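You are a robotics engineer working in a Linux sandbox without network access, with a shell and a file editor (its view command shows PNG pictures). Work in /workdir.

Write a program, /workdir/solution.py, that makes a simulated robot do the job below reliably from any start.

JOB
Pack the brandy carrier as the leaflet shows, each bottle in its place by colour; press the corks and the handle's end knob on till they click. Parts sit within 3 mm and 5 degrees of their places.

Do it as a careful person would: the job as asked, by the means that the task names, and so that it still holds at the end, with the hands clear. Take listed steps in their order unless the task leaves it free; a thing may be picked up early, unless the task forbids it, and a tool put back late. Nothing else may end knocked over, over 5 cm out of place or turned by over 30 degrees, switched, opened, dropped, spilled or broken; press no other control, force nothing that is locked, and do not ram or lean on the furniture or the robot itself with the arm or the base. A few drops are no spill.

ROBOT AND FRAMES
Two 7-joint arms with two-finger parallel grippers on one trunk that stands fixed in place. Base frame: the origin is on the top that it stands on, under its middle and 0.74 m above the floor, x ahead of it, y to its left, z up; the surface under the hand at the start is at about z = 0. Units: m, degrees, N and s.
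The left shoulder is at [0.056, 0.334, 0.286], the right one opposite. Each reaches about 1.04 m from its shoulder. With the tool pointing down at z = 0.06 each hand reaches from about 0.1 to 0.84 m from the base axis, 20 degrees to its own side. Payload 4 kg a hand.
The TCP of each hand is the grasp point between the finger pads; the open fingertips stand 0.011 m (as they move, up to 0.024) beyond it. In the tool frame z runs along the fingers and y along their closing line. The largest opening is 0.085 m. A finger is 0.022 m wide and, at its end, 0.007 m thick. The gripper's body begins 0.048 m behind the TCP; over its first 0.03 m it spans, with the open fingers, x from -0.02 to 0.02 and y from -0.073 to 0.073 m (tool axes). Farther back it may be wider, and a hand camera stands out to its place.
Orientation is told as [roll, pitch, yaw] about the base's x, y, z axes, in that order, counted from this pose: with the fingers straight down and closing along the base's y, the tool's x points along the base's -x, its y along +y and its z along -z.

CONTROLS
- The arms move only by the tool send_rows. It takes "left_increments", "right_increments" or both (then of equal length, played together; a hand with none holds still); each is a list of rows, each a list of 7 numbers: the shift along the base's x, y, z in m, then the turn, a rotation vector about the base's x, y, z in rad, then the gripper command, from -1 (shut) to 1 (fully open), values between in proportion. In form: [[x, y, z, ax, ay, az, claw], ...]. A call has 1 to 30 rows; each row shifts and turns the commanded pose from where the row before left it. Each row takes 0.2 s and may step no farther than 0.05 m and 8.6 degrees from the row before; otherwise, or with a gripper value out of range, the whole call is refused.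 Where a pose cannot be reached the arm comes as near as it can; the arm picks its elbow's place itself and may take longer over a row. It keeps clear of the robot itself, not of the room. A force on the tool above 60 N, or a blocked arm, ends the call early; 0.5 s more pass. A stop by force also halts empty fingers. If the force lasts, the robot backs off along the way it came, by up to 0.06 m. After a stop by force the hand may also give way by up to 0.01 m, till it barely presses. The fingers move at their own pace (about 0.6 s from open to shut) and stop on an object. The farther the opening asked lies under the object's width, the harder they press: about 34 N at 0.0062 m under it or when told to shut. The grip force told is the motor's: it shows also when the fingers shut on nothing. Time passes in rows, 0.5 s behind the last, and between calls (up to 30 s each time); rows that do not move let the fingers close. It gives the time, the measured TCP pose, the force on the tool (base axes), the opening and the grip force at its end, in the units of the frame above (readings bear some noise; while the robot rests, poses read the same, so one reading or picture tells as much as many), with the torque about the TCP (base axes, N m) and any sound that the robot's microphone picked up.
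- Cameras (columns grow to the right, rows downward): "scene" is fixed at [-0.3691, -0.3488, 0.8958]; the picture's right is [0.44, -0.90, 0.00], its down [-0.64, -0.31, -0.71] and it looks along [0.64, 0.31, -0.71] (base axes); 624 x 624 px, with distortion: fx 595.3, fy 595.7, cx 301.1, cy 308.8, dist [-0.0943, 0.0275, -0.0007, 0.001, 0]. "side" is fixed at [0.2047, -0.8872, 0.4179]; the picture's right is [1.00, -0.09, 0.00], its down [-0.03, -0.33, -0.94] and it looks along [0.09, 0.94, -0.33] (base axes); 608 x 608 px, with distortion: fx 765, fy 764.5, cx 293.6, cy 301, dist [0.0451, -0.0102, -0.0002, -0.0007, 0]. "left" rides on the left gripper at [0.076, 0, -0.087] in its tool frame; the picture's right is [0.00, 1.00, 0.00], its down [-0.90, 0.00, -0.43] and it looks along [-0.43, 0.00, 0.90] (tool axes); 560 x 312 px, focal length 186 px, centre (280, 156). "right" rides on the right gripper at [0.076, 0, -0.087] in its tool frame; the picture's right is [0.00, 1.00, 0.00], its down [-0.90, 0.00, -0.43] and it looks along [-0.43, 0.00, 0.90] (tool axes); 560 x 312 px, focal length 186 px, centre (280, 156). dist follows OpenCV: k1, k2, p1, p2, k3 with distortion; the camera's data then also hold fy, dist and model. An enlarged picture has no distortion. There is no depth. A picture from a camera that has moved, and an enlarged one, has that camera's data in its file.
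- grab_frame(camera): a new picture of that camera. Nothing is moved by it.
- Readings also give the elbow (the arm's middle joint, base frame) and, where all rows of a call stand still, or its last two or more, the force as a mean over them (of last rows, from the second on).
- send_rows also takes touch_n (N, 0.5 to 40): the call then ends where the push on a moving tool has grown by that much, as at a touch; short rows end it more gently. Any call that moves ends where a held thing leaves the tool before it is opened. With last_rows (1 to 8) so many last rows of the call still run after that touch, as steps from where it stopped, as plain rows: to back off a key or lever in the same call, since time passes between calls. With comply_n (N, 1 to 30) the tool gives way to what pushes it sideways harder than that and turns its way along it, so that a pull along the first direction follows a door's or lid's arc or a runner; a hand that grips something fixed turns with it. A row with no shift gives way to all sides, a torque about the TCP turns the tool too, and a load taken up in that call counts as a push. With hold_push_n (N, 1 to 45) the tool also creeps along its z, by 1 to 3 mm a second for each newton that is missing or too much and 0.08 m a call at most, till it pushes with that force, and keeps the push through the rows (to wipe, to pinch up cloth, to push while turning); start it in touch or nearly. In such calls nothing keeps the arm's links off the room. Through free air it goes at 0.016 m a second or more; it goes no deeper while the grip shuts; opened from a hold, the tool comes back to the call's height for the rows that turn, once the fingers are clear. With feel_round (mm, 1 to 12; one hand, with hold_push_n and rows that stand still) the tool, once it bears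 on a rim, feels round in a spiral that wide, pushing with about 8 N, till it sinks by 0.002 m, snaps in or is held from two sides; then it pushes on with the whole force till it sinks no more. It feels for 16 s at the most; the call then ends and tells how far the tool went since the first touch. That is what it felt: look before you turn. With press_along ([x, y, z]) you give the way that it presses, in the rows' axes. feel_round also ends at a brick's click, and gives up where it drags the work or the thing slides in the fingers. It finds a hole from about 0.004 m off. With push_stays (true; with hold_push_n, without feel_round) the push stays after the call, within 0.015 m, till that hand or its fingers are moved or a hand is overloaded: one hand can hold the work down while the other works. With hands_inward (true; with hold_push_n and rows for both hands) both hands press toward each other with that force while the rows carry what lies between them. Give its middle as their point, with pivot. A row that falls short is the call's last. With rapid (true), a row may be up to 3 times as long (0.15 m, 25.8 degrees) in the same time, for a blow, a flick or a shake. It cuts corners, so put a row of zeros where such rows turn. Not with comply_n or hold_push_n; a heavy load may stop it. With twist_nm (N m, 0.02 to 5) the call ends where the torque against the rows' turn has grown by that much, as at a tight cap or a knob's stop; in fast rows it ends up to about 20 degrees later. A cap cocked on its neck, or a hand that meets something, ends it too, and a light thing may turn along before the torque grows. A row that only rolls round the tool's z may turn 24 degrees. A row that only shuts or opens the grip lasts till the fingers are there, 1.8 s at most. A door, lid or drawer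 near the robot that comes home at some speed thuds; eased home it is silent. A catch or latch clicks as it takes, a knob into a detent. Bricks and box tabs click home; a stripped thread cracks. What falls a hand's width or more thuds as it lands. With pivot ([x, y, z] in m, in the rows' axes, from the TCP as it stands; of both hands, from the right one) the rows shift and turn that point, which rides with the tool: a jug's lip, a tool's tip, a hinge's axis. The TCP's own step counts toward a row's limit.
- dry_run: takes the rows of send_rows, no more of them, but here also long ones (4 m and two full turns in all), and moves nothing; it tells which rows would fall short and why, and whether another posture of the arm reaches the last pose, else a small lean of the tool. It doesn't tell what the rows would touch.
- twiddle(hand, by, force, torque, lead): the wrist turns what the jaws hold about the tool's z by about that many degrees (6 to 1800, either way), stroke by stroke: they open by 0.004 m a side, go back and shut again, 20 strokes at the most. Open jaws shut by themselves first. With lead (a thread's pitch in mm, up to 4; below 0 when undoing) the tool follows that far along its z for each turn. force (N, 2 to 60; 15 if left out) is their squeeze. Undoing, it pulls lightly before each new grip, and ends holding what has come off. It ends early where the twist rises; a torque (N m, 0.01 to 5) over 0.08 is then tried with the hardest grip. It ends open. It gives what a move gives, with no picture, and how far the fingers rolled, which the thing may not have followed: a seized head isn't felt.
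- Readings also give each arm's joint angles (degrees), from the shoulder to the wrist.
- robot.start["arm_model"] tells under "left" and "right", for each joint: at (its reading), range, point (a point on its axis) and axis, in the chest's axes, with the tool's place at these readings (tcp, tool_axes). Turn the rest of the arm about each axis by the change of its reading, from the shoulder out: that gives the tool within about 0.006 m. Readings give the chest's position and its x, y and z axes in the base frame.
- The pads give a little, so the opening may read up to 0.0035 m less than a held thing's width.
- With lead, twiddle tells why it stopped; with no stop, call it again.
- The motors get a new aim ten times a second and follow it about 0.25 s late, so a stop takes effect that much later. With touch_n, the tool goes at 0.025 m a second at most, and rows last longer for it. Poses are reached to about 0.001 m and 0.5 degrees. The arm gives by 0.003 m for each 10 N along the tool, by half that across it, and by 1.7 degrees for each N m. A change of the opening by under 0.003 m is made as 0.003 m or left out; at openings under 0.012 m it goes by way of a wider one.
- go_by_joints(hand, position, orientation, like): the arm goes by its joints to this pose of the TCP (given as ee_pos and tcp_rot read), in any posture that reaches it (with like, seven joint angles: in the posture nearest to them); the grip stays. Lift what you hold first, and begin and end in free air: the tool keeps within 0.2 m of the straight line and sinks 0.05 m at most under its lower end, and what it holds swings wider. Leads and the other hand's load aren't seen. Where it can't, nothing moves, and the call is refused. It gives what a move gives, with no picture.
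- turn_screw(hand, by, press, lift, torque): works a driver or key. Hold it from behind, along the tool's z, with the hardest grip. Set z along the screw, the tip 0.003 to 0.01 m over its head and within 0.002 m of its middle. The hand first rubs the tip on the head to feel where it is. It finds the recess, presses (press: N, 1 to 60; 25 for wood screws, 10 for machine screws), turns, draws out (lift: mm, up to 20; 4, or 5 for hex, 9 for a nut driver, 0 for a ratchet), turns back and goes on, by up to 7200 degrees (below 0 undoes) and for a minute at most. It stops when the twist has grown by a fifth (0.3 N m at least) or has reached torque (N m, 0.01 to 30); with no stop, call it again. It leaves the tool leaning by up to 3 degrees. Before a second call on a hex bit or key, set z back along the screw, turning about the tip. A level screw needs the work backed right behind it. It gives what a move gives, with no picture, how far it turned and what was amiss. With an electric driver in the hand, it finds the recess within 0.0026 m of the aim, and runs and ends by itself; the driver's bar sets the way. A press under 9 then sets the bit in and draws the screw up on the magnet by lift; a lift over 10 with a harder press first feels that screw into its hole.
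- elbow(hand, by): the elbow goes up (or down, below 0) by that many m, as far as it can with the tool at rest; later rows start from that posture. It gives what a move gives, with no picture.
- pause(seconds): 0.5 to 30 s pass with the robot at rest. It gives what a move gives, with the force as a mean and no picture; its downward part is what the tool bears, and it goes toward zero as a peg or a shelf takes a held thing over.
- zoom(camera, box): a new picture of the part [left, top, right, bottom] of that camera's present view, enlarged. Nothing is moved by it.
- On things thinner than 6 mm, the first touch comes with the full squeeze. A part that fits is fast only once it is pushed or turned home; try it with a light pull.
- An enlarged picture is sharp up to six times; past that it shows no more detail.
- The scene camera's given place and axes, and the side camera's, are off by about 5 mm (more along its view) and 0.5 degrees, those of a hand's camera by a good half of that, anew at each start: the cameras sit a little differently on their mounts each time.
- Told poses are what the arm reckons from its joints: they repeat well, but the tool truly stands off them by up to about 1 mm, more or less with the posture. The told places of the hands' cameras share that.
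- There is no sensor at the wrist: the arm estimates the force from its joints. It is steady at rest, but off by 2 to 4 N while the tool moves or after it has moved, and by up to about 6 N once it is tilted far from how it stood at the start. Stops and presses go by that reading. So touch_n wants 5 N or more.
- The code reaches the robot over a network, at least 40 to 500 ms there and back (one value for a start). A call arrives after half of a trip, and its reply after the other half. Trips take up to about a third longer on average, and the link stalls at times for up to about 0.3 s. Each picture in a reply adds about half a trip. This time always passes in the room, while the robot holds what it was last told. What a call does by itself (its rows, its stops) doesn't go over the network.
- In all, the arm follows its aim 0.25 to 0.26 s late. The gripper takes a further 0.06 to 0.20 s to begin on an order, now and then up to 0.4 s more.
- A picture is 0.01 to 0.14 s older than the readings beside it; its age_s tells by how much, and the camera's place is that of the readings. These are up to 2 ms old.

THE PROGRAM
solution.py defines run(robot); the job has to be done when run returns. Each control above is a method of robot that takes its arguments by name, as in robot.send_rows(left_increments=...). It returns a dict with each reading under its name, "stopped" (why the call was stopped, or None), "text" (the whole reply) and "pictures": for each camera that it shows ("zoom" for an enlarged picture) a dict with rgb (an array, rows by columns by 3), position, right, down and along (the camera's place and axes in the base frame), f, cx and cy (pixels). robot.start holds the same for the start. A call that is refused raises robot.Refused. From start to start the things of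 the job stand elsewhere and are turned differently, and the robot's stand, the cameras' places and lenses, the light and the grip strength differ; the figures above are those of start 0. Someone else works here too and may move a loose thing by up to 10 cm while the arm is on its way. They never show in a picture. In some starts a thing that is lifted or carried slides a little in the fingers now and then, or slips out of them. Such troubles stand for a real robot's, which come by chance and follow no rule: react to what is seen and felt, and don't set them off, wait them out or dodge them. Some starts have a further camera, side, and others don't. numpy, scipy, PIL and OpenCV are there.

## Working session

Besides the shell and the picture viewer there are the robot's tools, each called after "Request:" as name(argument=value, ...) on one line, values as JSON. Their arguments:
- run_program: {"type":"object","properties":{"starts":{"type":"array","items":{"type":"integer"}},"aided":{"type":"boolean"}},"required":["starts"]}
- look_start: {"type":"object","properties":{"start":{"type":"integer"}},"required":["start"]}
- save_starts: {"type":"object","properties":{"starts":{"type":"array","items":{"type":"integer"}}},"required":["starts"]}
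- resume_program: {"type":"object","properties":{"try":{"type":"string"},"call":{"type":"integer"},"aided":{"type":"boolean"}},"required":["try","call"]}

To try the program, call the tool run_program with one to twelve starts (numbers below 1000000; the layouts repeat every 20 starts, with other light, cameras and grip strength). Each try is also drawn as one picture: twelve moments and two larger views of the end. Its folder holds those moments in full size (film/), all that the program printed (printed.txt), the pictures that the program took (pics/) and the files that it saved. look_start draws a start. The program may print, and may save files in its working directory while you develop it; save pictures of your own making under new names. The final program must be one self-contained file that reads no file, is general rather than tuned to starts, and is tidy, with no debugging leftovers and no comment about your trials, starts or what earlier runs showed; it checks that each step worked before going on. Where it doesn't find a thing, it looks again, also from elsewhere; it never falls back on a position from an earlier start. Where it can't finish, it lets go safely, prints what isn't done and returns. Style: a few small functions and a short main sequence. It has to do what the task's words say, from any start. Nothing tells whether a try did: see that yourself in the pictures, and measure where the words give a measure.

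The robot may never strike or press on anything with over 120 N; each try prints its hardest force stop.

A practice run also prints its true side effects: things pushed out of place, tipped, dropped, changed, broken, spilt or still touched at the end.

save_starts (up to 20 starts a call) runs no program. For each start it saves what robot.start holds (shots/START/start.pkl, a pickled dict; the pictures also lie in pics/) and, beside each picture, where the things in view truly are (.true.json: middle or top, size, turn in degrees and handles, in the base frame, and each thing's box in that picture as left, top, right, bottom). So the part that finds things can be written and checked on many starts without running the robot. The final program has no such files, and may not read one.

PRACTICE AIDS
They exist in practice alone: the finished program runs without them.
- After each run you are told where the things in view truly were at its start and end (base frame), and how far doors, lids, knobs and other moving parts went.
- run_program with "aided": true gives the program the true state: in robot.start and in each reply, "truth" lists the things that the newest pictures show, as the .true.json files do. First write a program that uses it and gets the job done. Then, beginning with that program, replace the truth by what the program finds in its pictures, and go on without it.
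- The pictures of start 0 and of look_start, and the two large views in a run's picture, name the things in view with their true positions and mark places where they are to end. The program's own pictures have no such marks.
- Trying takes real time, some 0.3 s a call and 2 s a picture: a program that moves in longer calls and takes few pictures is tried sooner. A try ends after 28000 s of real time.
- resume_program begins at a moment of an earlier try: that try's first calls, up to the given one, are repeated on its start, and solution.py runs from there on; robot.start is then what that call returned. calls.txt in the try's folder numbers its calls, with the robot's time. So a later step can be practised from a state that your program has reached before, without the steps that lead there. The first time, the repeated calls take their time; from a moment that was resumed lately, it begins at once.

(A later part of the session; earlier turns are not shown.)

View /workdir/tmp/sc0.png

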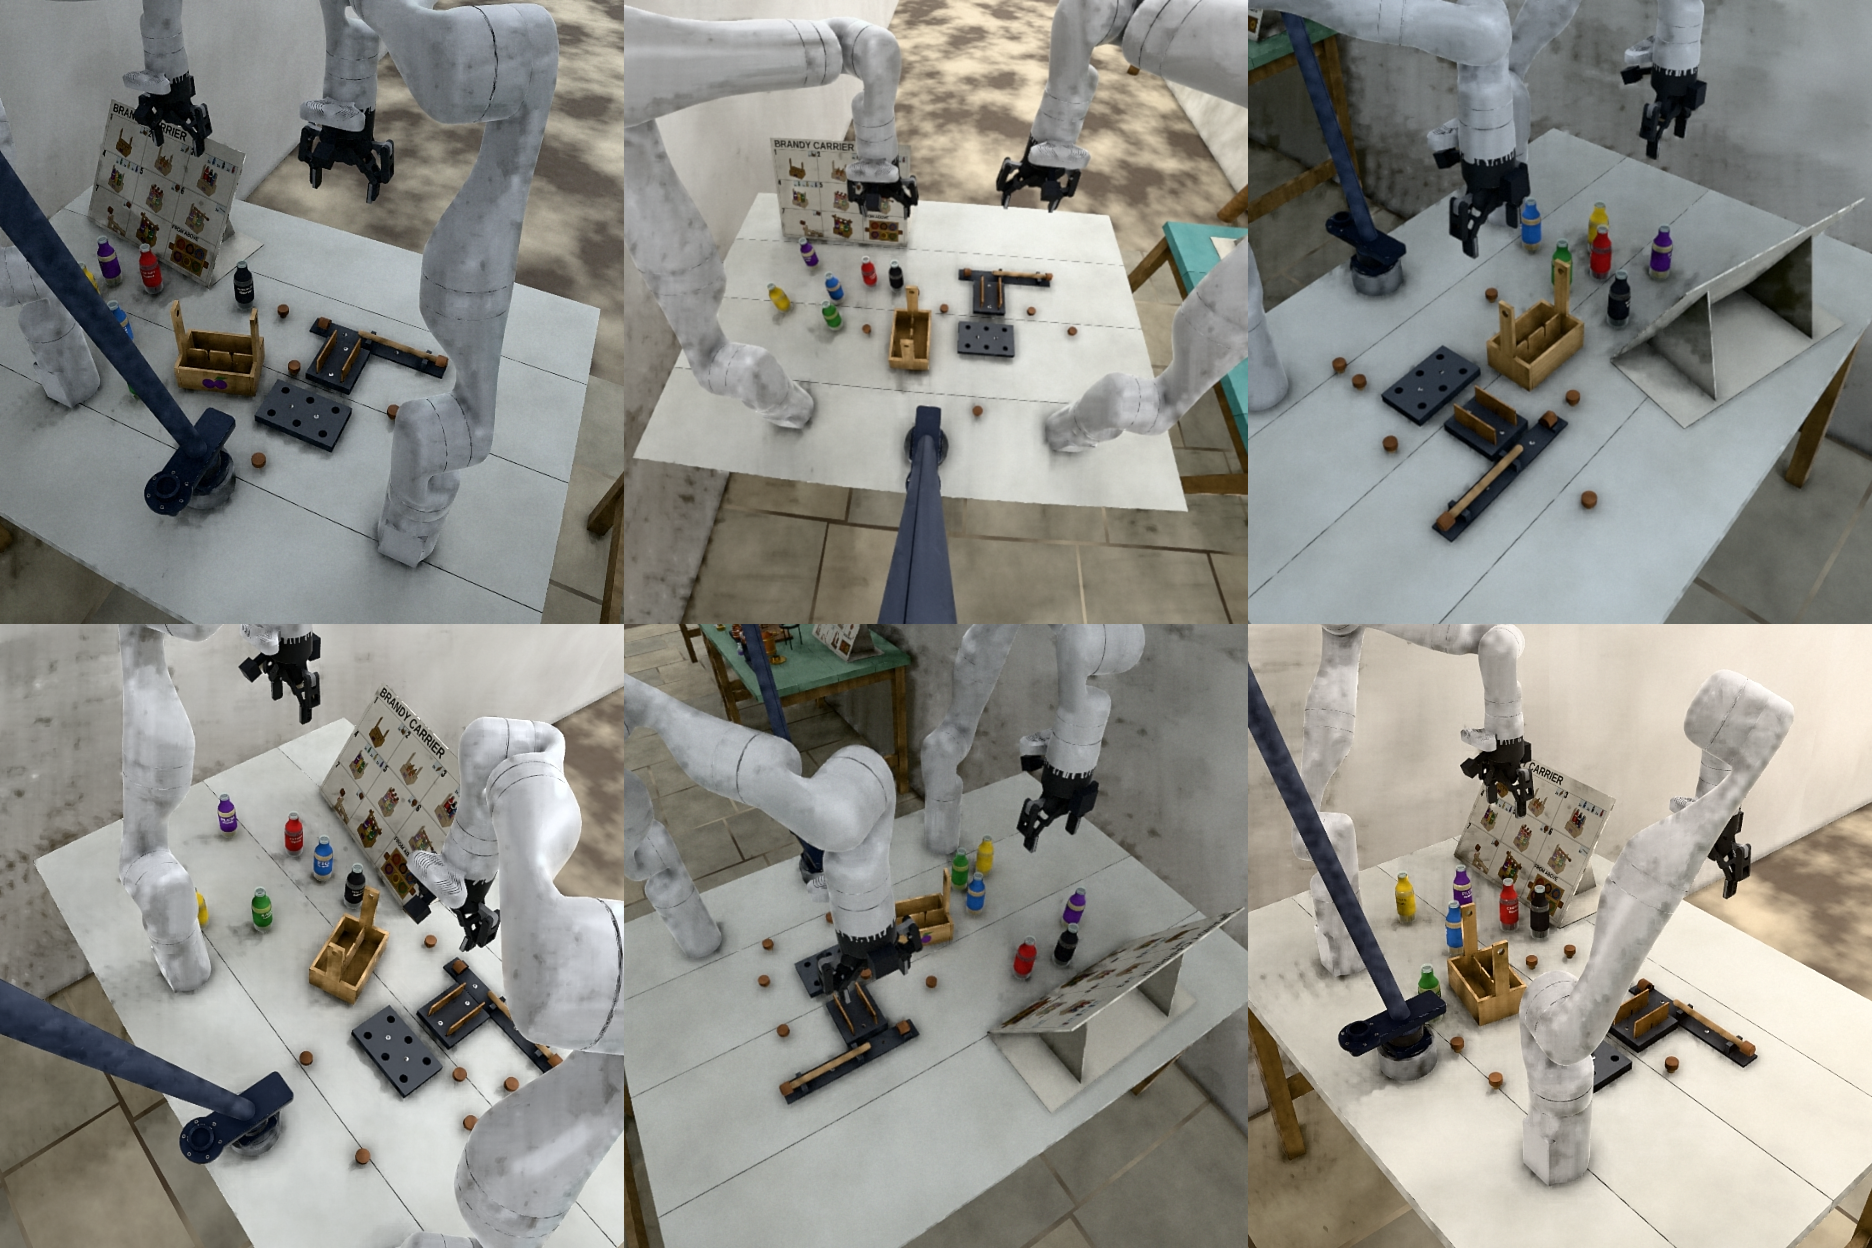

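```bash
cd /workdir; python3 - <<'E'
import json,pickle,numpy as np,os
for s in range(20):
    th={}
    for c in ['scene','side','left','right']:
        p=f'shots/{s}/pics/000_{c}.true.json'
        if os.path.exists(p):
            for t in json.load(open(p))['things']:
                th[(t['name'],tuple(t['centre']))]=t
    st=pickle.load(open(f'shots/{s}/start.pkl','rb'))
    c=[t for t in th.values() if 'carrier' in t['name']][0]
    r=[t for t in th.values() if 'rod' in t['name']][0]
    B=np.array([t['centre'][:2] for t in th.values() if t['name'].endswith('bottle')])
    K=np.array([t['centre'][:2] for t in th.values() if t['name']=='cork'])
    print(s,len(st['pictures']),'car',c['centre'][:2],c['yaw'],'rod',r['centre'][:2],r['yaw'],len(B),B.min(0),B.max(0),len(K),K.min(0),K.max(0),sorted(set(t['name'].split()[0] for t in th.values())-{'cork','bottle','divider','handle','cherry','fig','plum','quince','sage','walnut'}))
E
cat > solution.py <<'E'
import numpy as np
def run(robot):
    r=robot.zoom(camera='scene',box=[140,130,300,260])
    print(r['text'])
    print({k:v for k,v in r['pictures']['zoom'].items() if k!='rgb'}, r['pictures']['zoom']['rgb'].shape)
    r=robot.send_rows(left_increments=[[0,-0.03,0,0,0,0,1]]*4+[[0,0,0.02,0,0,0,1]]*4, right_increments=[[0,-0.02,0,0,0,0,1]]*8)
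    print(r['text'],list(r['pictures']))
    r=robot.zoom(camera='scene',box=[140,120,300,260])
    r=robot.zoom(camera='scene',box=[240,270,340,380])
    r=robot.zoom(camera='scene',box=[320,250,440,370])
    r=robot.zoom(camera='right',box=[200,0,360,150])
    print({k:v for k,v in r['pictures']['zoom'].items() if k!='rgb'}, r['pictures']['zoom']['rgb'].shape)
E
```

```text
0 4 car [0.213, 0.096] -72.0 rod [0.401, -0.2] 0.0 6 [0.101 0.147] [0.393 0.452] 6 [ 0.062 -0.368] [0.396 0.08 ] []
1 4 car [0.262, 0.061] 1.0 rod [0.501, -0.25] 0.0 6 [0.3   0.121] [0.497 0.437] 6 [ 0.091 -0.38 ] [0.415 0.185] []
2 4 car [0.379, 0.031] -92.0 rod [0.501, -0.25] 0.0 6 [0.173 0.195] [0.444 0.362] 6 [ 0.134 -0.277] [0.638 0.093] []
3 4 car [0.329, 0.155] -155.0 rod [0.501, -0.15] 0.0 6 [0.137 0.272] [0.434 0.603] 6 [ 0.12  -0.216] [0.493 0.094] []
4 4 car [0.287, 0.117] 75.0 rod [0.501, -0.2] 0.0 6 [0.208 0.255] [0.525 0.439] 6 [ 0.162 -0.243] [0.435 0.068] []
5 4 car [0.212, 0.055] 78.0 rod [0.451, -0.3] 0.0 6 [0.096 0.07 ] [0.425 0.388] 6 [ 0.078 -0.313] [0.419 0.07 ] []
6 4 car [0.191, 0.042] 101.0 rod [0.401, -0.3] 0.0 6 [ 0.127 -0.018] [0.343 0.346] 6 [ 0.055 -0.315] [0.447 0.123] []
7 4 car [0.387, -0.005] 85.0 rod [0.501, -0.3] 0.0 6 [0.213 0.028] [0.495 0.37 ] 6 [ 0.109 -0.361] [ 0.655 -0.065] []
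8 4 car [0.278, -0.016] 76.0 rod [0.401, -0.3] 0.0 6 [0.159 0.122] [0.386 0.419] 6 [ 0.009 -0.279] [ 0.498 -0.015] []
9 4 car [0.363, -0.068] -145.0 rod [0.501, -0.4] 0.0 6 [0.124 0.004] [0.467 0.283] 6 [ 0.197 -0.326] [ 0.566 -0.044] []
10 4 car [0.18, -0.006] 96.0 rod [0.501, -0.35] 0.0 6 [0.228 0.018] [0.49  0.378] 6 [ 0.085 -0.386] [ 0.623 -0.116] []
11 4 car [0.362, 0.057] -94.0 rod [0.501, -0.25] 0.0 6 [0.198 0.249] [0.467 0.498] 6 [ 0.152 -0.273] [0.537 0.114] []
12 4 car [0.397, 0.057] 123.0 rod [0.501, -0.25] 0.0 6 [0.272 0.061] [0.516 0.386] 6 [ 0.107 -0.257] [0.624 0.082] []
13 4 car [0.405, -0.129] 15.0 rod [0.501, -0.4] 0.0 6 [ 0.177 -0.068] [0.478 0.283] 6 [ 0.239 -0.4  ] [ 0.619 -0.107] []
14 4 car [0.272, 0.096] 170.0 rod [0.501, -0.2] 0.0 6 [0.227 0.265] [0.474 0.49 ] 6 [ 0.187 -0.257] [0.659 0.144] []
15 4 car [0.255, 0.047] 153.0 rod [0.451, -0.25] 0.0 6 [0.123 0.176] [0.418 0.419] 6 [ 0.186 -0.26 ] [0.599 0.211] []
16 4 car [0.376, -0.025] -117.0 rod [0.501, -0.3] 0.0 6 [0.316 0.115] [0.471 0.396] 6 [ 0.172 -0.335] [0.641 0.023] []
17 4 car [0.228, -0.021] 145.0 rod [0.501, -0.35] 0.0 6 [ 0.111 -0.008] [0.415 0.276] 6 [ 0.205 -0.37 ] [ 0.575 -0.06 ] []
18 4 car [0.367, -0.09] 4.0 rod [0.501, -0.35] 0.0 6 [0.161 0.003] [0.471 0.297] 6 [ 0.118 -0.373] [0.594 0.082] []
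19 4 car [0.402, 0.104] -74.0 rod [0.501, -0.25] 0.0 6 [0.082 0.204] [0.427 0.43 ] 6 [ 0.163 -0.288] [0.603 0.117] []
```

Request:
run_program(starts=[1], aided=true)

```text
start 1: the program ran to its end; ended at 4 s after 6 calls; force stops 0; side effects: none; picture: runs/002_start1/film.png
truly, at the start (base frame, m): bottle carrier middle [0.262, 0.061, 0.085], turned 1.0 degrees; divider card middle [0.42, -0.125, 0.029], turned 0.0 degrees; divider card middle [0.42, -0.175, 0.029], turned 0.0 degrees; plum brandy bottle middle [0.497, 0.393, 0.059], turned -100.0 degrees; quince brandy bottle middle [0.34, 0.437, 0.059], turned 61.0 degrees; sage brandy bottle middle [0.3, 0.277, 0.059], turned 66.0 degrees; cherry liqueur bottle middle [0.446, 0.201, 0.059], turned -24.0 degrees; walnut liqueur bottle middle [0.439, 0.121, 0.059], turned 165.0 degrees; fig brandy bottle middle [0.386, 0.289, 0.059], turned 158.0 degrees; handle rod middle [0.501, -0.25, 0.026], turned 0.0 degrees; cork middle [0.415, 0.064, 0.013], turned -16.0 degrees; cork middle [0.286, 0.185, 0.013], turned -36.0 degrees; cork middle [0.381, -0.269, 0.013], turned -155.0 degrees; cork middle [0.368, -0.022, 0.013], turned 112.0 degrees; cork middle [0.091, -0.117, 0.013], turned -156.0 degrees; cork middle [0.327, -0.38, 0.013], turned -126.0 degrees
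truly, at the end (base frame, m): bottle carrier middle [0.262, 0.061, 0.085], turned 1.0 degrees; divider card middle [0.42, -0.125, 0.029], turned 0.0 degrees; divider card middle [0.42, -0.175, 0.029], turned 0.0 degrees; plum brandy bottle middle [0.497, 0.393, 0.059], turned -100.0 degrees; quince brandy bottle middle [0.34, 0.437, 0.059], turned 61.0 degrees; sage brandy bottle middle [0.3, 0.277, 0.059], turned 66.0 degrees; cherry liqueur bottle middle [0.446, 0.201, 0.059], turned -24.0 degrees; walnut liqueur bottle middle [0.439, 0.121, 0.059], turned 165.0 degrees; fig brandy bottle middle [0.386, 0.289, 0.059], turned 158.0 degrees; handle rod middle [0.501, -0.25, 0.026], turned 0.0 degrees; cork middle [0.415, 0.064, 0.013], turned -16.0 degrees; cork middle [0.286, 0.185, 0.013], turned -36.0 degrees; cork middle [0.381, -0.269, 0.013], turned -155.0 degrees; cork middle [0.368, -0.022, 0.013], turned 112.0 degrees; cork middle [0.091, -0.117, 0.013], turned -156.0 degrees; cork middle [0.327, -0.38, 0.013], turned -126.0 degrees
3.71 times; it has an f, cx and cy of its own
{'position': array([-0.0922,  0.0053,  0.8058]), 'right': array([ 0.0779, -0.997 ,  0.    ]), 'down': array([-0.8667, -0.0678, -0.4941]), 'along': array([ 0.4926,  0.0385, -0.8694]), 'f': 1191.2, 'cx': 627.9, 'cy': 750.1, 'age_s': 0.042} (624, 624, 3)
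time: 2.5
left_ee_pos: [0.4401, 0.0089, 0.3754]
left_tcp_rot: [-0.1, 0.1, -0.1]
left_force: [-0.3, 2.6, -0.3]
left_ft_torque: [-0.22, -0.19, 0.15]
left_grip_width: 0.0853
left_grip_force: 0.1
left_joint angles: [22.7, 29.3, -33.5, 59.4, 15.6, 95.2, 128.9]
left_elbow: [0.2501, 0.2569, 0.6539]
right_ee_pos: [0.4275, -0.3288, 0.3586]
right_tcp_rot: [0.1, 0.0, -0.1]
right_force: [0.1, 0.9, 1.6]
right_ft_torque: [-0.19, -0.02, 0.1]
right_grip_width: 0.0853
right_grip_force: 0.0
right_joint angles: [-34.0, 10.9, -41.4, 87.8, 7.1, 84.0, 172.3]
right_elbow: [0.119, -0.3782, 0.7001]
left joints allow a turn about the tool's z of: [50.0, -330.0]
right joints allow a turn about the tool's z of: [350.0, 0.0]
chest position: [-0.0001, -0.0001, 0.2859]
chest axes: [[1.0, 0.0, 0.0], [0.0, 1.0, 0.0], [0.0, 0.0, 1.0]]
head pan, tilt: [4.5, 60.4] []
{'position': array([ 0.351 , -0.329 ,  0.4465]), 'right': array([-7.e-04,  1.e+00,  3.e-04]), 'down': array([9.022e-01, 5.000e-04, 4.314e-01]), 'along': array([ 4.314e-01,  6.000e-04, -9.022e-01]), 'f': 387.4, 'cx': 280.0, 'cy': 324.5, 'age_s': 0.016} (312, 560, 3)
```

```bash
cd /workdir; ls -R runs/002_start1 | head -50; cat runs/002_start1/printed.txt | head -8; cat runs/002_start1/calls.txt
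```

```text
runs/002_start1:
calls.txt
film
film.png
pics
printed.txt
solution.py

runs/002_start1/film:
00_0s.png
01_0s.png
02_0s.png
03_0s.png
04_0s.png
05_0s.png
06_4s.png
07_4s.png
08_4s.png
09_4s.png
10_4s.png
11_4s.png

runs/002_start1/pics:
000_left.json
000_left.png
000_right.json
000_right.png
000_scene.json
000_scene.png
000_side.json
000_side.png
001_zoom.json
001_zoom.png
003_zoom.json
003_zoom.png
004_zoom.json
004_zoom.png
005_zoom.json
005_zoom.png
006_zoom.json
006_zoom.png
3.71 times; it has an f, cx and cy of its own
{'position': array([-0.0922,  0.0053,  0.8058]), 'right': array([ 0.0779, -0.997 ,  0.    ]), 'down': array([-0.8667, -0.0678, -0.4941]), 'along': array([ 0.4926,  0.0385, -0.8694]), 'f': 1191.2, 'cx': 627.9, 'cy': 750.1, 'age_s': 0.042} (624, 624, 3)
time: 2.5
left_ee_pos: [0.4401, 0.0089, 0.3754]
left_tcp_rot: [-0.1, 0.1, -0.1]
left_force: [-0.3, 2.6, -0.3]
left_ft_torque: [-0.22, -0.19, 0.15]
left_grip_width: 0.0853
1 0.1 s zoom
2 2.5 s send_rows
3 2.7 s zoom
4 3.0 s zoom
5 3.2 s zoom
6 3.5 s zoom
```

View /workdir/runs/002_start1/film.png

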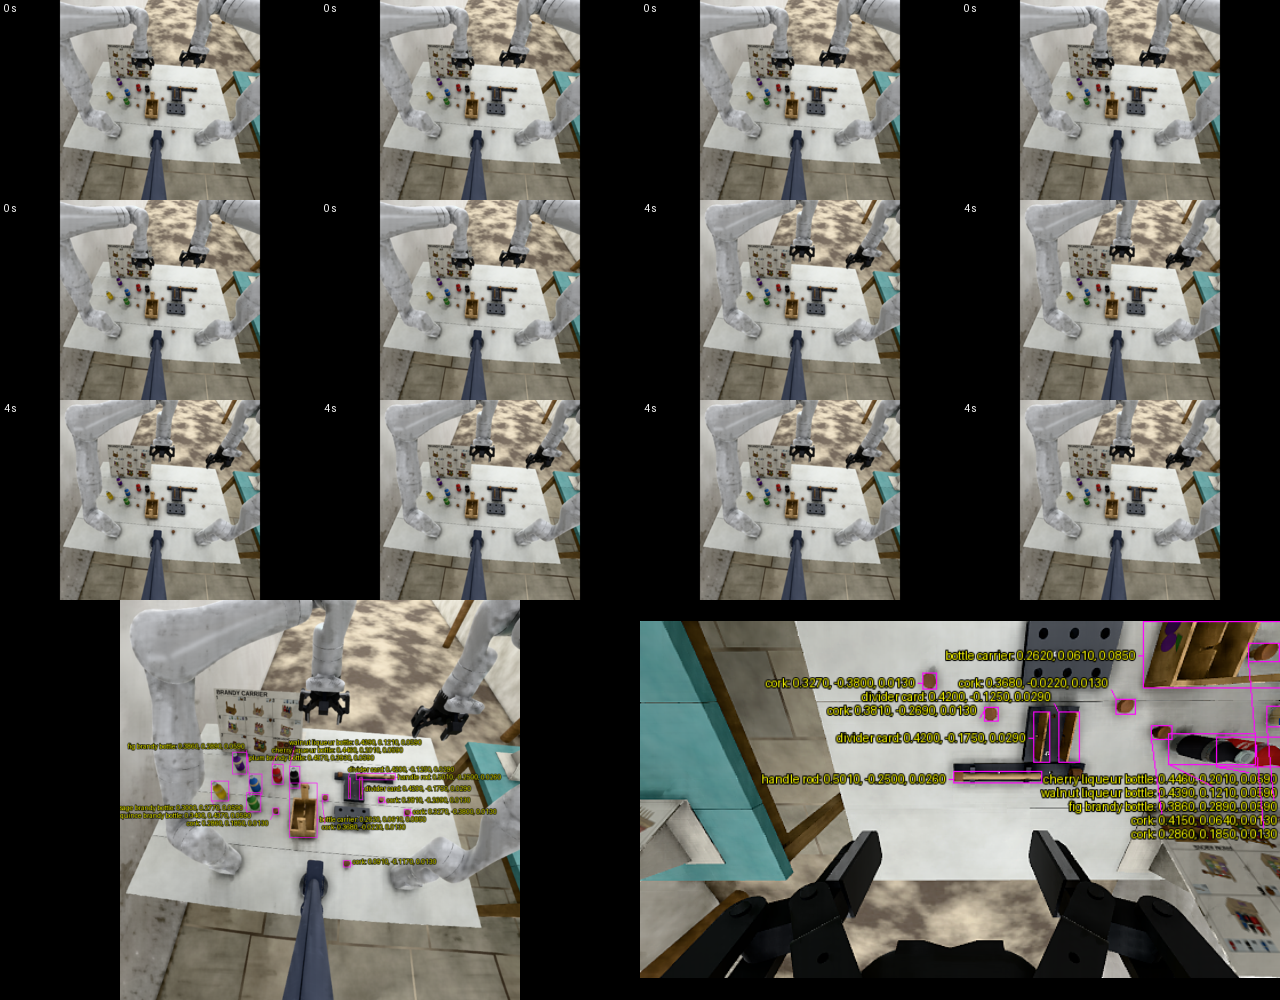

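View /workdir/runs/002_start1/pics/003_zoom.png

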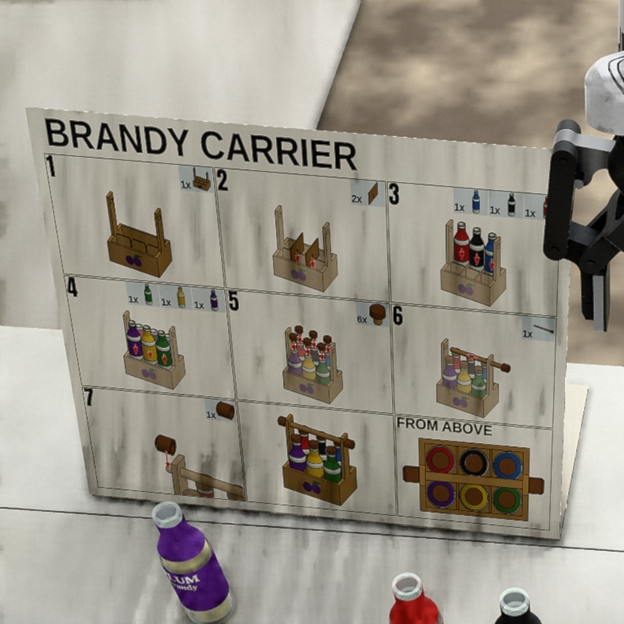

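View /workdir/runs/002_start1/pics/005_zoom.png

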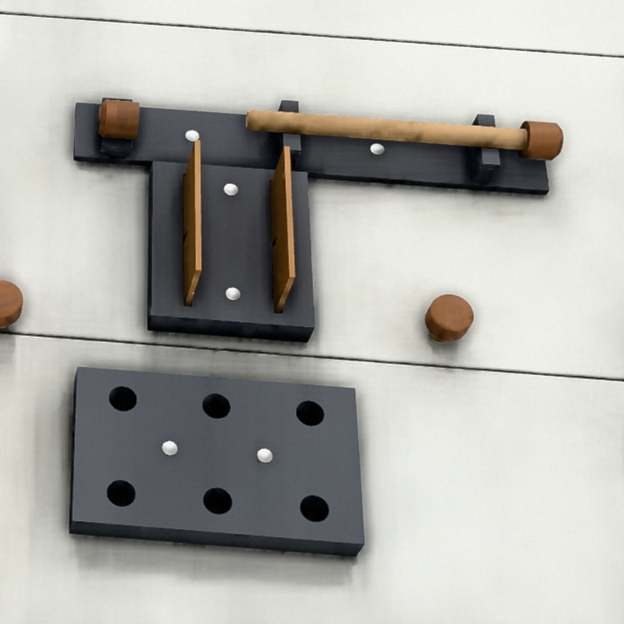

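```bash
cd /workdir
cat > solution.py <<'E'
import numpy as np
def run(robot):
    r=robot.send_rows(left_increments=[[0,-0.03,0,0,0,0,1]]*4+[[0,0,0.02,0,0,0,1]]*4, right_increments=[[0,-0.02,0,0,0,0,1]]*8)
    for b in ([148,145,248,245],[200,150,300,250],[235,195,295,255]):
        r=robot.zoom(camera='scene',box=b)
    r=robot.zoom(camera='scene',box=[240,275,340,375])
    r=robot.grab_frame(camera='side')
    c=r['pictures']['side']
    for P in ([0.262,0.061,0.085],[0.5,-0.11,0.026],[0.42,-0.15,0.03],[0.381,-0.269,0.013]):
        d=np.array(P)-c['position']; z=d@c['along']; u=c['cx']+c['f']*(d@c['right'])/z; v=c['cy']+c['f']*(d@c['down'])/z
        h=80 if P[2]>0.05 else 50
        print(u,v)
        try: robot.zoom(camera='side',box=[int(u-h),int(v-h),int(u+h),int(v+h)])
        except robot.Refused as e: print(e)
E
```

```text
(no output)
```

Request:
run_program(starts=[1])

```text
start 1: the program ran to its end; ended at 5 s after 10 calls; force stops 0; side effects: none; picture: runs/003_start1/film.png
truly, at the start (base frame, m): bottle carrier middle [0.262, 0.061, 0.085], turned 1.0 degrees; divider card middle [0.42, -0.125, 0.029], turned 0.0 degrees; divider card middle [0.42, -0.175, 0.029], turned 0.0 degrees; plum brandy bottle middle [0.497, 0.393, 0.059], turned -100.0 degrees; quince brandy bottle middle [0.34, 0.437, 0.059], turned 61.0 degrees; sage brandy bottle middle [0.3, 0.277, 0.059], turned 66.0 degrees; cherry liqueur bottle middle [0.446, 0.201, 0.059], turned -24.0 degrees; walnut liqueur bottle middle [0.439, 0.121, 0.059], turned 165.0 degrees; fig brandy bottle middle [0.386, 0.289, 0.059], turned 158.0 degrees; handle rod middle [0.501, -0.25, 0.026], turned 0.0 degrees; cork middle [0.415, 0.064, 0.013], turned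 -16.0 degrees; cork middle [0.286, 0.185, 0.013], turned -36.0 degrees; cork middle [0.381, -0.269, 0.013], turned -155.0 degrees; cork middle [0.368, -0.022, 0.013], turned 112.0 degrees; cork middle [0.091, -0.117, 0.013], turned -156.0 degrees; cork middle [0.327, -0.38, 0.013], turned -126.0 degrees
truly, at the end (base frame, m): bottle carrier middle [0.262, 0.061, 0.085], turned 1.0 degrees; divider card middle [0.42, -0.125, 0.029], turned 0.0 degrees; divider card middle [0.42, -0.175, 0.029], turned 0.0 degrees; plum brandy bottle middle [0.497, 0.393, 0.059], turned -100.0 degrees; quince brandy bottle middle [0.34, 0.437, 0.059], turned 61.0 degrees; sage brandy bottle middle [0.3, 0.277, 0.059], turned 66.0 degrees; cherry liqueur bottle middle [0.446, 0.201, 0.059], turned -24.0 degrees; walnut liqueur bottle middle [0.439, 0.121, 0.059], turned 165.0 degrees; fig brandy bottle middle [0.386, 0.289, 0.059], turned 158.0 degrees; handle rod middle [0.501, -0.25, 0.026], turned 0.0 degrees; cork middle [0.415, 0.064, 0.013], turned -16.0 degrees; cork middle [0.286, 0.185, 0.013], turned -36.0 degrees; cork middle [0.381, -0.269, 0.013], turned -155.0 degrees; cork middle [0.368, -0.022, 0.013], turned 112.0 degrees; cork middle [0.091, -0.117, 0.013], turned -156.0 degrees; cork middle [0.327, -0.38, 0.013], turned -126.0 degrees
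268.50193530393125 299.66513943905727
258.73812659831884 397.39950127852205
215.01525232146605 381.96144667813775
141.2099475489875 401.9659571861876
```

```bash
cd /workdir; cat > tmp/mont.py <<'E'
import sys
from PIL import Image
# usage: mont.py out cols width files...
out,cols,w=sys.argv[1],int(sys.argv[2]),int(sys.argv[3]); fs=sys.argv[4:]
ims=[Image.open(f).convert('RGB') for f in fs]
ims=[i.resize((w,int(i.height*w/i.width)),Image.LANCZOS) for i in ims]
rows=[ims[i:i+cols] for i in range(0,len(ims),cols)]
W=Image.new('RGB',(w*cols,sum(max(i.height for i in r) for r in rows)))
y=0
for r in rows:
    for k,i in enumerate(r): W.paste(i,(k*w,y))
    y+=max(i.height for i in r)
W.save(out)
E
ls runs/003_start1/pics/*zoom.png; cd runs/003_start1/pics; python3 /workdir/tmp/mont.py /workdir/tmp/a.png 2 624 002_zoom.png 003_zoom.png 004_zoom.png 005_zoom.png;  python3 /workdir/tmp/mont.py /workdir/tmp/b.png 2 608 007_zoom.png 008_zoom.png 009_zoom.png 010_zoom.png
```

```text
runs/003_start1/pics/002_zoom.png
runs/003_start1/pics/003_zoom.png
runs/003_start1/pics/004_zoom.png
runs/003_start1/pics/005_zoom.png
runs/003_start1/pics/007_zoom.png
runs/003_start1/pics/008_zoom.png
runs/003_start1/pics/009_zoom.png
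runs/003_start1/pics/010_zoom.png
```

View /workdir/tmp/a.png

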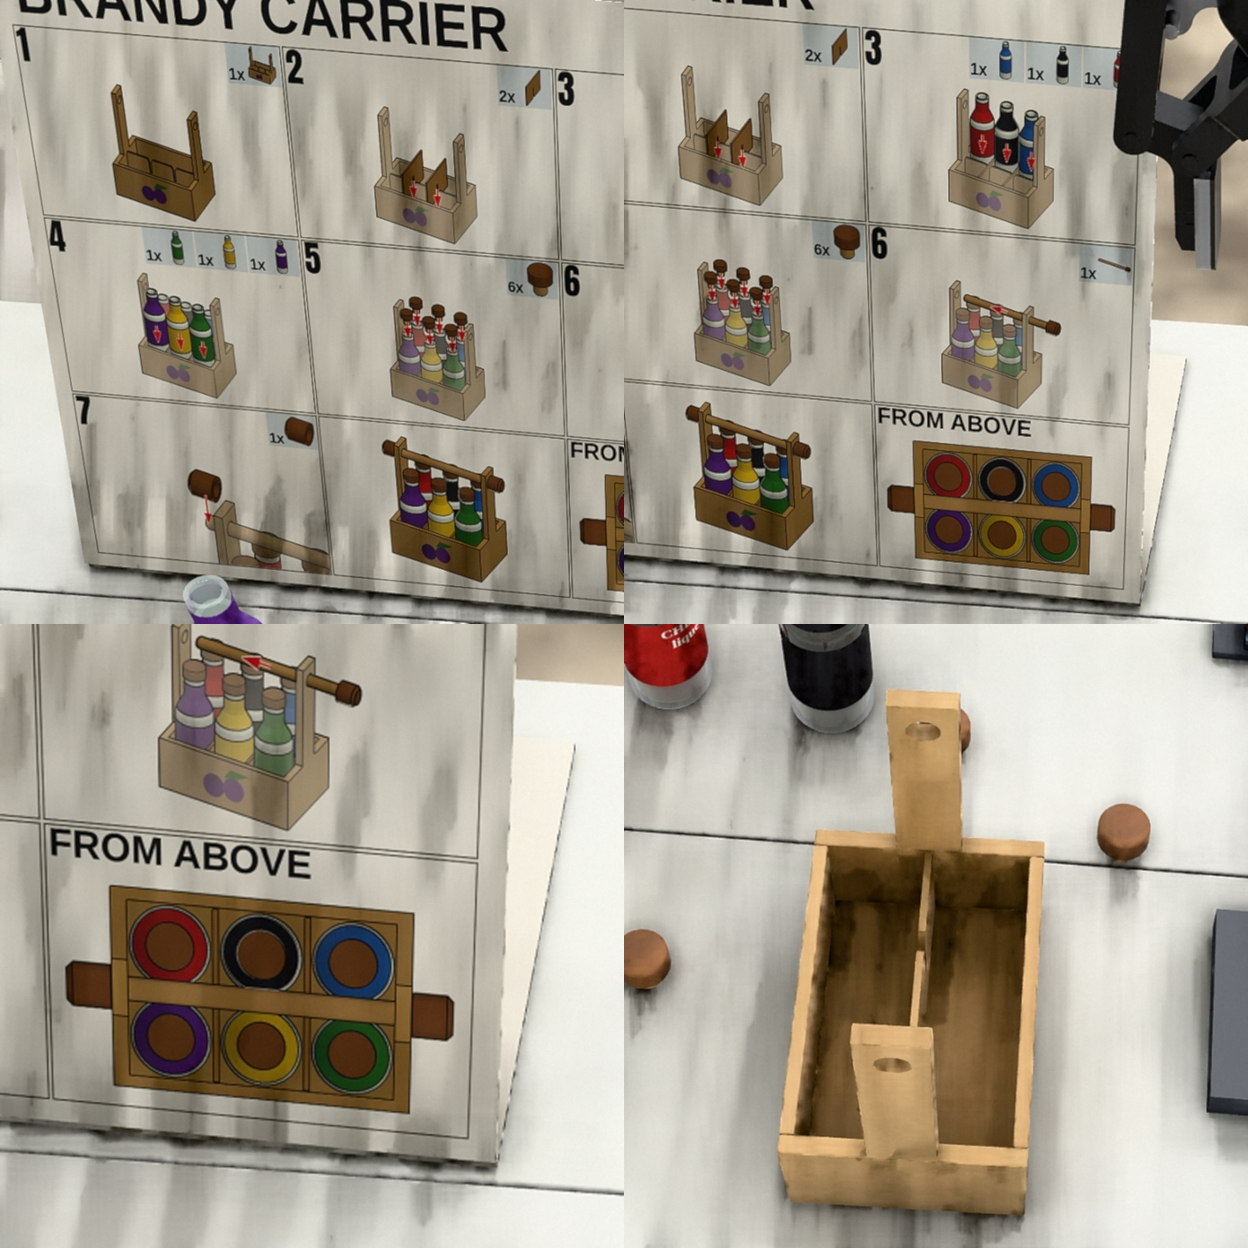

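View /workdir/tmp/b.png

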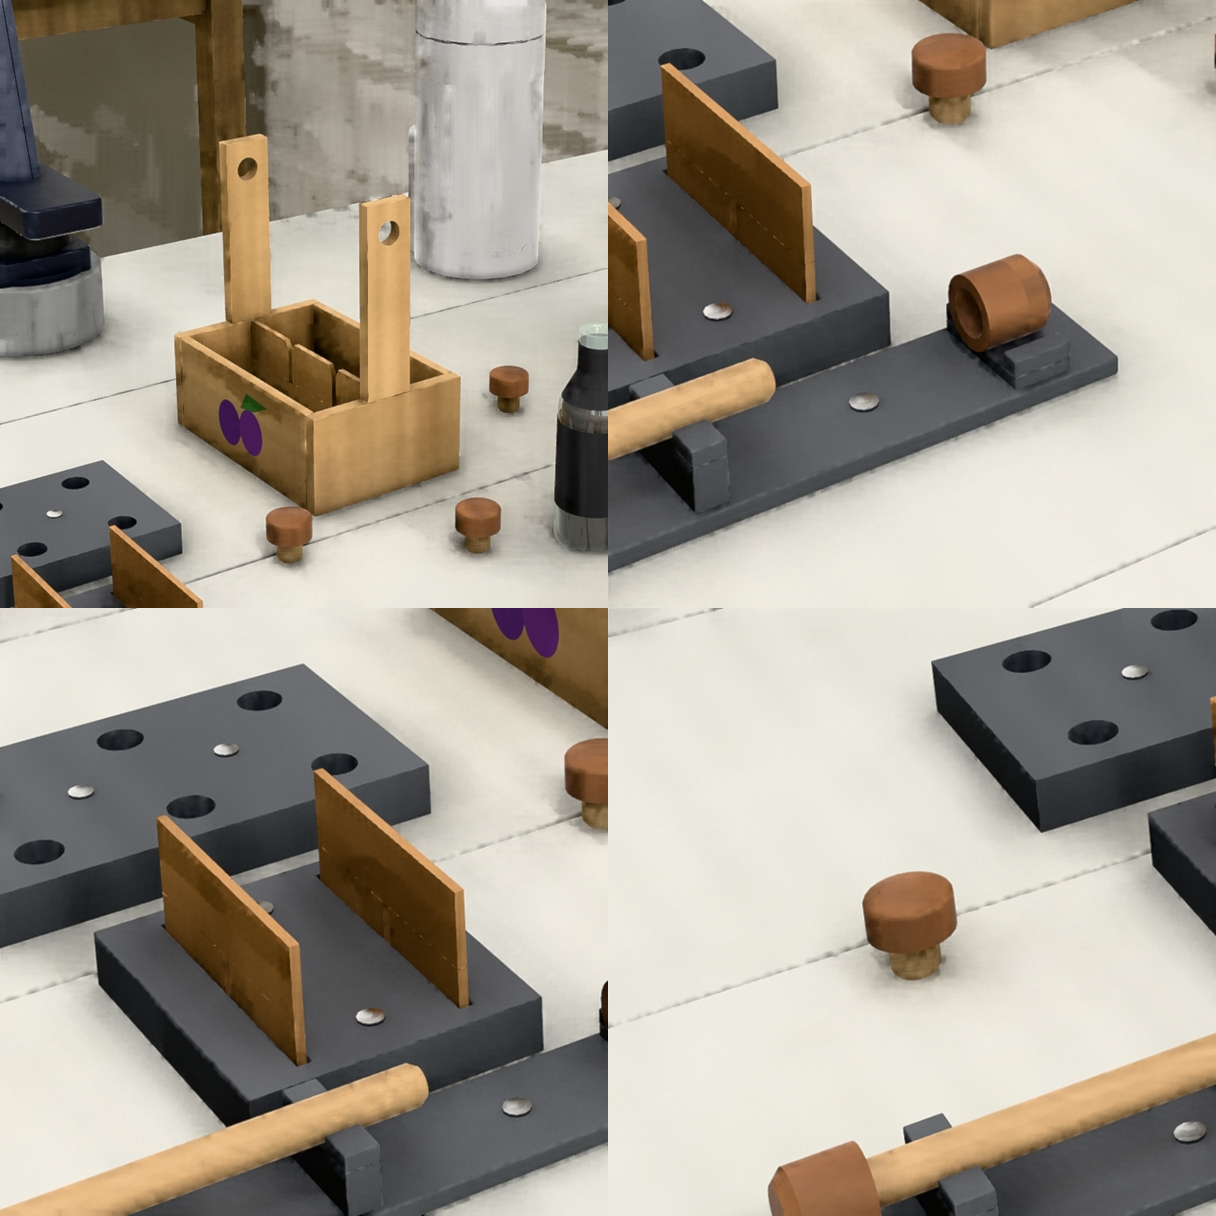

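```bash
cd /workdir; python3 - <<'E'
import pickle,numpy as np
from scipy.spatial.transform import Rotation as R
np.set_printoptions(precision=4,suppress=True)
for s in range(20):
    st=pickle.load(open(f'shots/{s}/start.pkl','rb'))
    o=[]
    for h in ('left','right'):
        c=st['pictures'][h]
        T=R.from_euler('xyz',st[h+'_tcp_rot'],degrees=True).as_matrix()@np.diag([-1,1,-1])
        o.append((T.T@(np.array(c['position'])-st[h+'_ee_pos']),T.T@np.array(c['along']),c['f'],c['rgb'].shape,'dist' in c))
    print(s,*o[0],o[1][2],st['pictures']['scene']['position'],st['pictures']['scene']['f'],st['arm_model']['left']['point'][0],st['chest position'])
E
python3 tmp/mont.py tmp/a.png 4 480 $(for s in $(seq 0 19); do echo shots/$s/pics/000_left.png; done)
```

```text
0 [ 0.0764  0.0006 -0.0867] [-0.4283  0.0022  0.9036] 186.2 (312, 560, 3) False 186.2 [-0.3691 -0.3488  0.8958] 595.3 [0.06, 0.33, -0.1283] [-0.0, -0.0001, 0.2858]
1 [ 0.0773  0.0001 -0.0864] [-0.4319  0.0002  0.9019] 186.2 (312, 560, 3) False 186.2 [-0.0922  0.0053  0.8058] 321.3 [0.06, 0.33, -0.1283] [-0.0001, -0.0001, 0.2859]
2 [ 0.0768  0.0003 -0.087 ] [-0.4301 -0.0023  0.9029] 186.2 (312, 560, 3) False 186.2 [ 0.9922 -0.7214  0.9918] 773.5 [0.06, 0.33, -0.1283] [0.0, 0.0, 0.2858]
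3 [ 0.0764  0.0008 -0.0868] [-0.4313  0.0006  0.9023] 186.2 (312, 560, 3) False 186.2 [-0.064  -0.2329  0.9608] 548.8 [0.06, 0.33, -0.1283] [0.0, -0.0002, 0.2856]
4 [ 0.0761  0.0007 -0.0866] [-0.4312 -0.0012  0.9023] 186.2 (312, 560, 3) False 186.2 [ 0.8823 -0.2159  0.8566] 473.5 [0.06, 0.33, -0.1283] [-0.0, -0.0, 0.2858]
5 [ 0.0759  0.0009 -0.0867] [-0.4316  0.0005  0.902 ] 186.2 (312, 560, 3) False 186.2 [-0.4544 -0.907   0.9368] 773.5 [0.06, 0.33, -0.1283] [-0.0001, -0.0, 0.2858]
6 [ 0.076  -0.0001 -0.0868] [-0.4295 -0.0005  0.9031] 186.2 (312, 560, 3) False 186.2 [-0.1851 -0.4808  0.952 ] 570.5 [0.06, 0.33, -0.1283] [-0.0, -0.0, 0.2859]
7 [ 0.0766 -0.0008 -0.0868] [-0.4309 -0.0004  0.9024] 186.2 (312, 560, 3) False 186.2 [-0.045  -0.3995  0.8817] 572.7 [0.06, 0.33, -0.1283] [0.0001, 0.0001, 0.2858]
8 [ 0.0754 -0.0004 -0.087 ] [-0.4306  0.      0.9025] 186.2 (312, 560, 3) False 186.2 [-0.47  -0.814  0.953] 773.5 [0.06, 0.33, -0.1283] [-0.0, 0.0001, 0.2859]
9 [ 0.0758  0.0006 -0.0869] [-0.4303 -0.0002  0.9027] 186.2 (312, 560, 3) False 186.2 [ 0.9446 -0.6078  0.6628] 505.4 [0.06, 0.33, -0.1283] [-0.0001, 0.0002, 0.2858]
10 [ 0.0765  0.0009 -0.087 ] [-0.43    0.001   0.9028] 186.2 (312, 560, 3) False 186.2 [ 1.0534 -0.3863  0.6896] 478.3 [0.06, 0.33, -0.1283] [0.0001, -0.0001, 0.2859]
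11 [ 0.0749  0.0005 -0.0846] [-0.4301 -0.0011  0.9027] 186.2 (312, 560, 3) False 186.2 [ 0.0202 -0.4604  0.9009] 616.8 [0.06, 0.33, -0.1283] [0.0001, 0.0001, 0.2857]
12 [ 0.076   0.0001 -0.0865] [-0.4311 -0.0011  0.9023] 186.2 (312, 560, 3) False 186.2 [1.1279 0.4748 1.09  ] 719.7 [0.06, 0.33, -0.1283] [-0.0, 0.0002, 0.2858]
13 [ 0.0766 -0.0006 -0.0869] [-0.4289 -0.0003  0.9034] 186.2 (312, 560, 3) False 186.2 [ 1.0613 -0.7341  1.0617] 748.6 [0.06, 0.33, -0.1283] [-0.0001, -0.0, 0.2858]
14 [ 0.076  -0.0005 -0.087 ] [-0.4289 -0.001   0.9034] 186.2 (312, 560, 3) False 186.2 [0.0925 0.7644 0.7786] 625.9 [0.06, 0.33, -0.1283] [0.0001, 0.0, 0.2857]
15 [ 0.0767  0.0006 -0.0868] [-0.4313  0.0018  0.9021] 186.2 (312, 560, 3) False 186.2 [ 1.2197 -0.0488  1.0493] 696.4 [0.06, 0.33, -0.1283] [0.0, 0.0002, 0.2858]
16 [ 0.0767 -0.0003 -0.0867] [-0.4303 -0.0003  0.9028] 186.2 (312, 560, 3) False 186.2 [-0.2858 -0.8519  0.983 ] 773.5 [0.06, 0.33, -0.1283] [0.0001, 0.0001, 0.2858]
17 [ 0.0767  0.0004 -0.0867] [-0.431   0.0007  0.9024] 186.2 (312, 560, 3) False 186.2 [-0.0984 -0.0125  0.8011] 281.5 [0.06, 0.33, -0.1283] [-0.0001, 0.0001, 0.2858]
18 [ 0.077   0.0006 -0.0868] [-0.4314  0.0013  0.9022] 186.2 (312, 560, 3) False 186.2 [ 0.3159 -1.0341  1.0534] 773.5 [0.06, 0.33, -0.1283] [-0.0001, 0.0001, 0.2861]
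19 [ 0.0763 -0.0009 -0.087 ] [-0.4306 -0.0007  0.9025] 186.2 (312, 560, 3) False 186.2 [ 0.9206 -0.2857  0.7846] 548.3 [0.06, 0.33, -0.1283] [-0.0, 0.0002, 0.2858]
```

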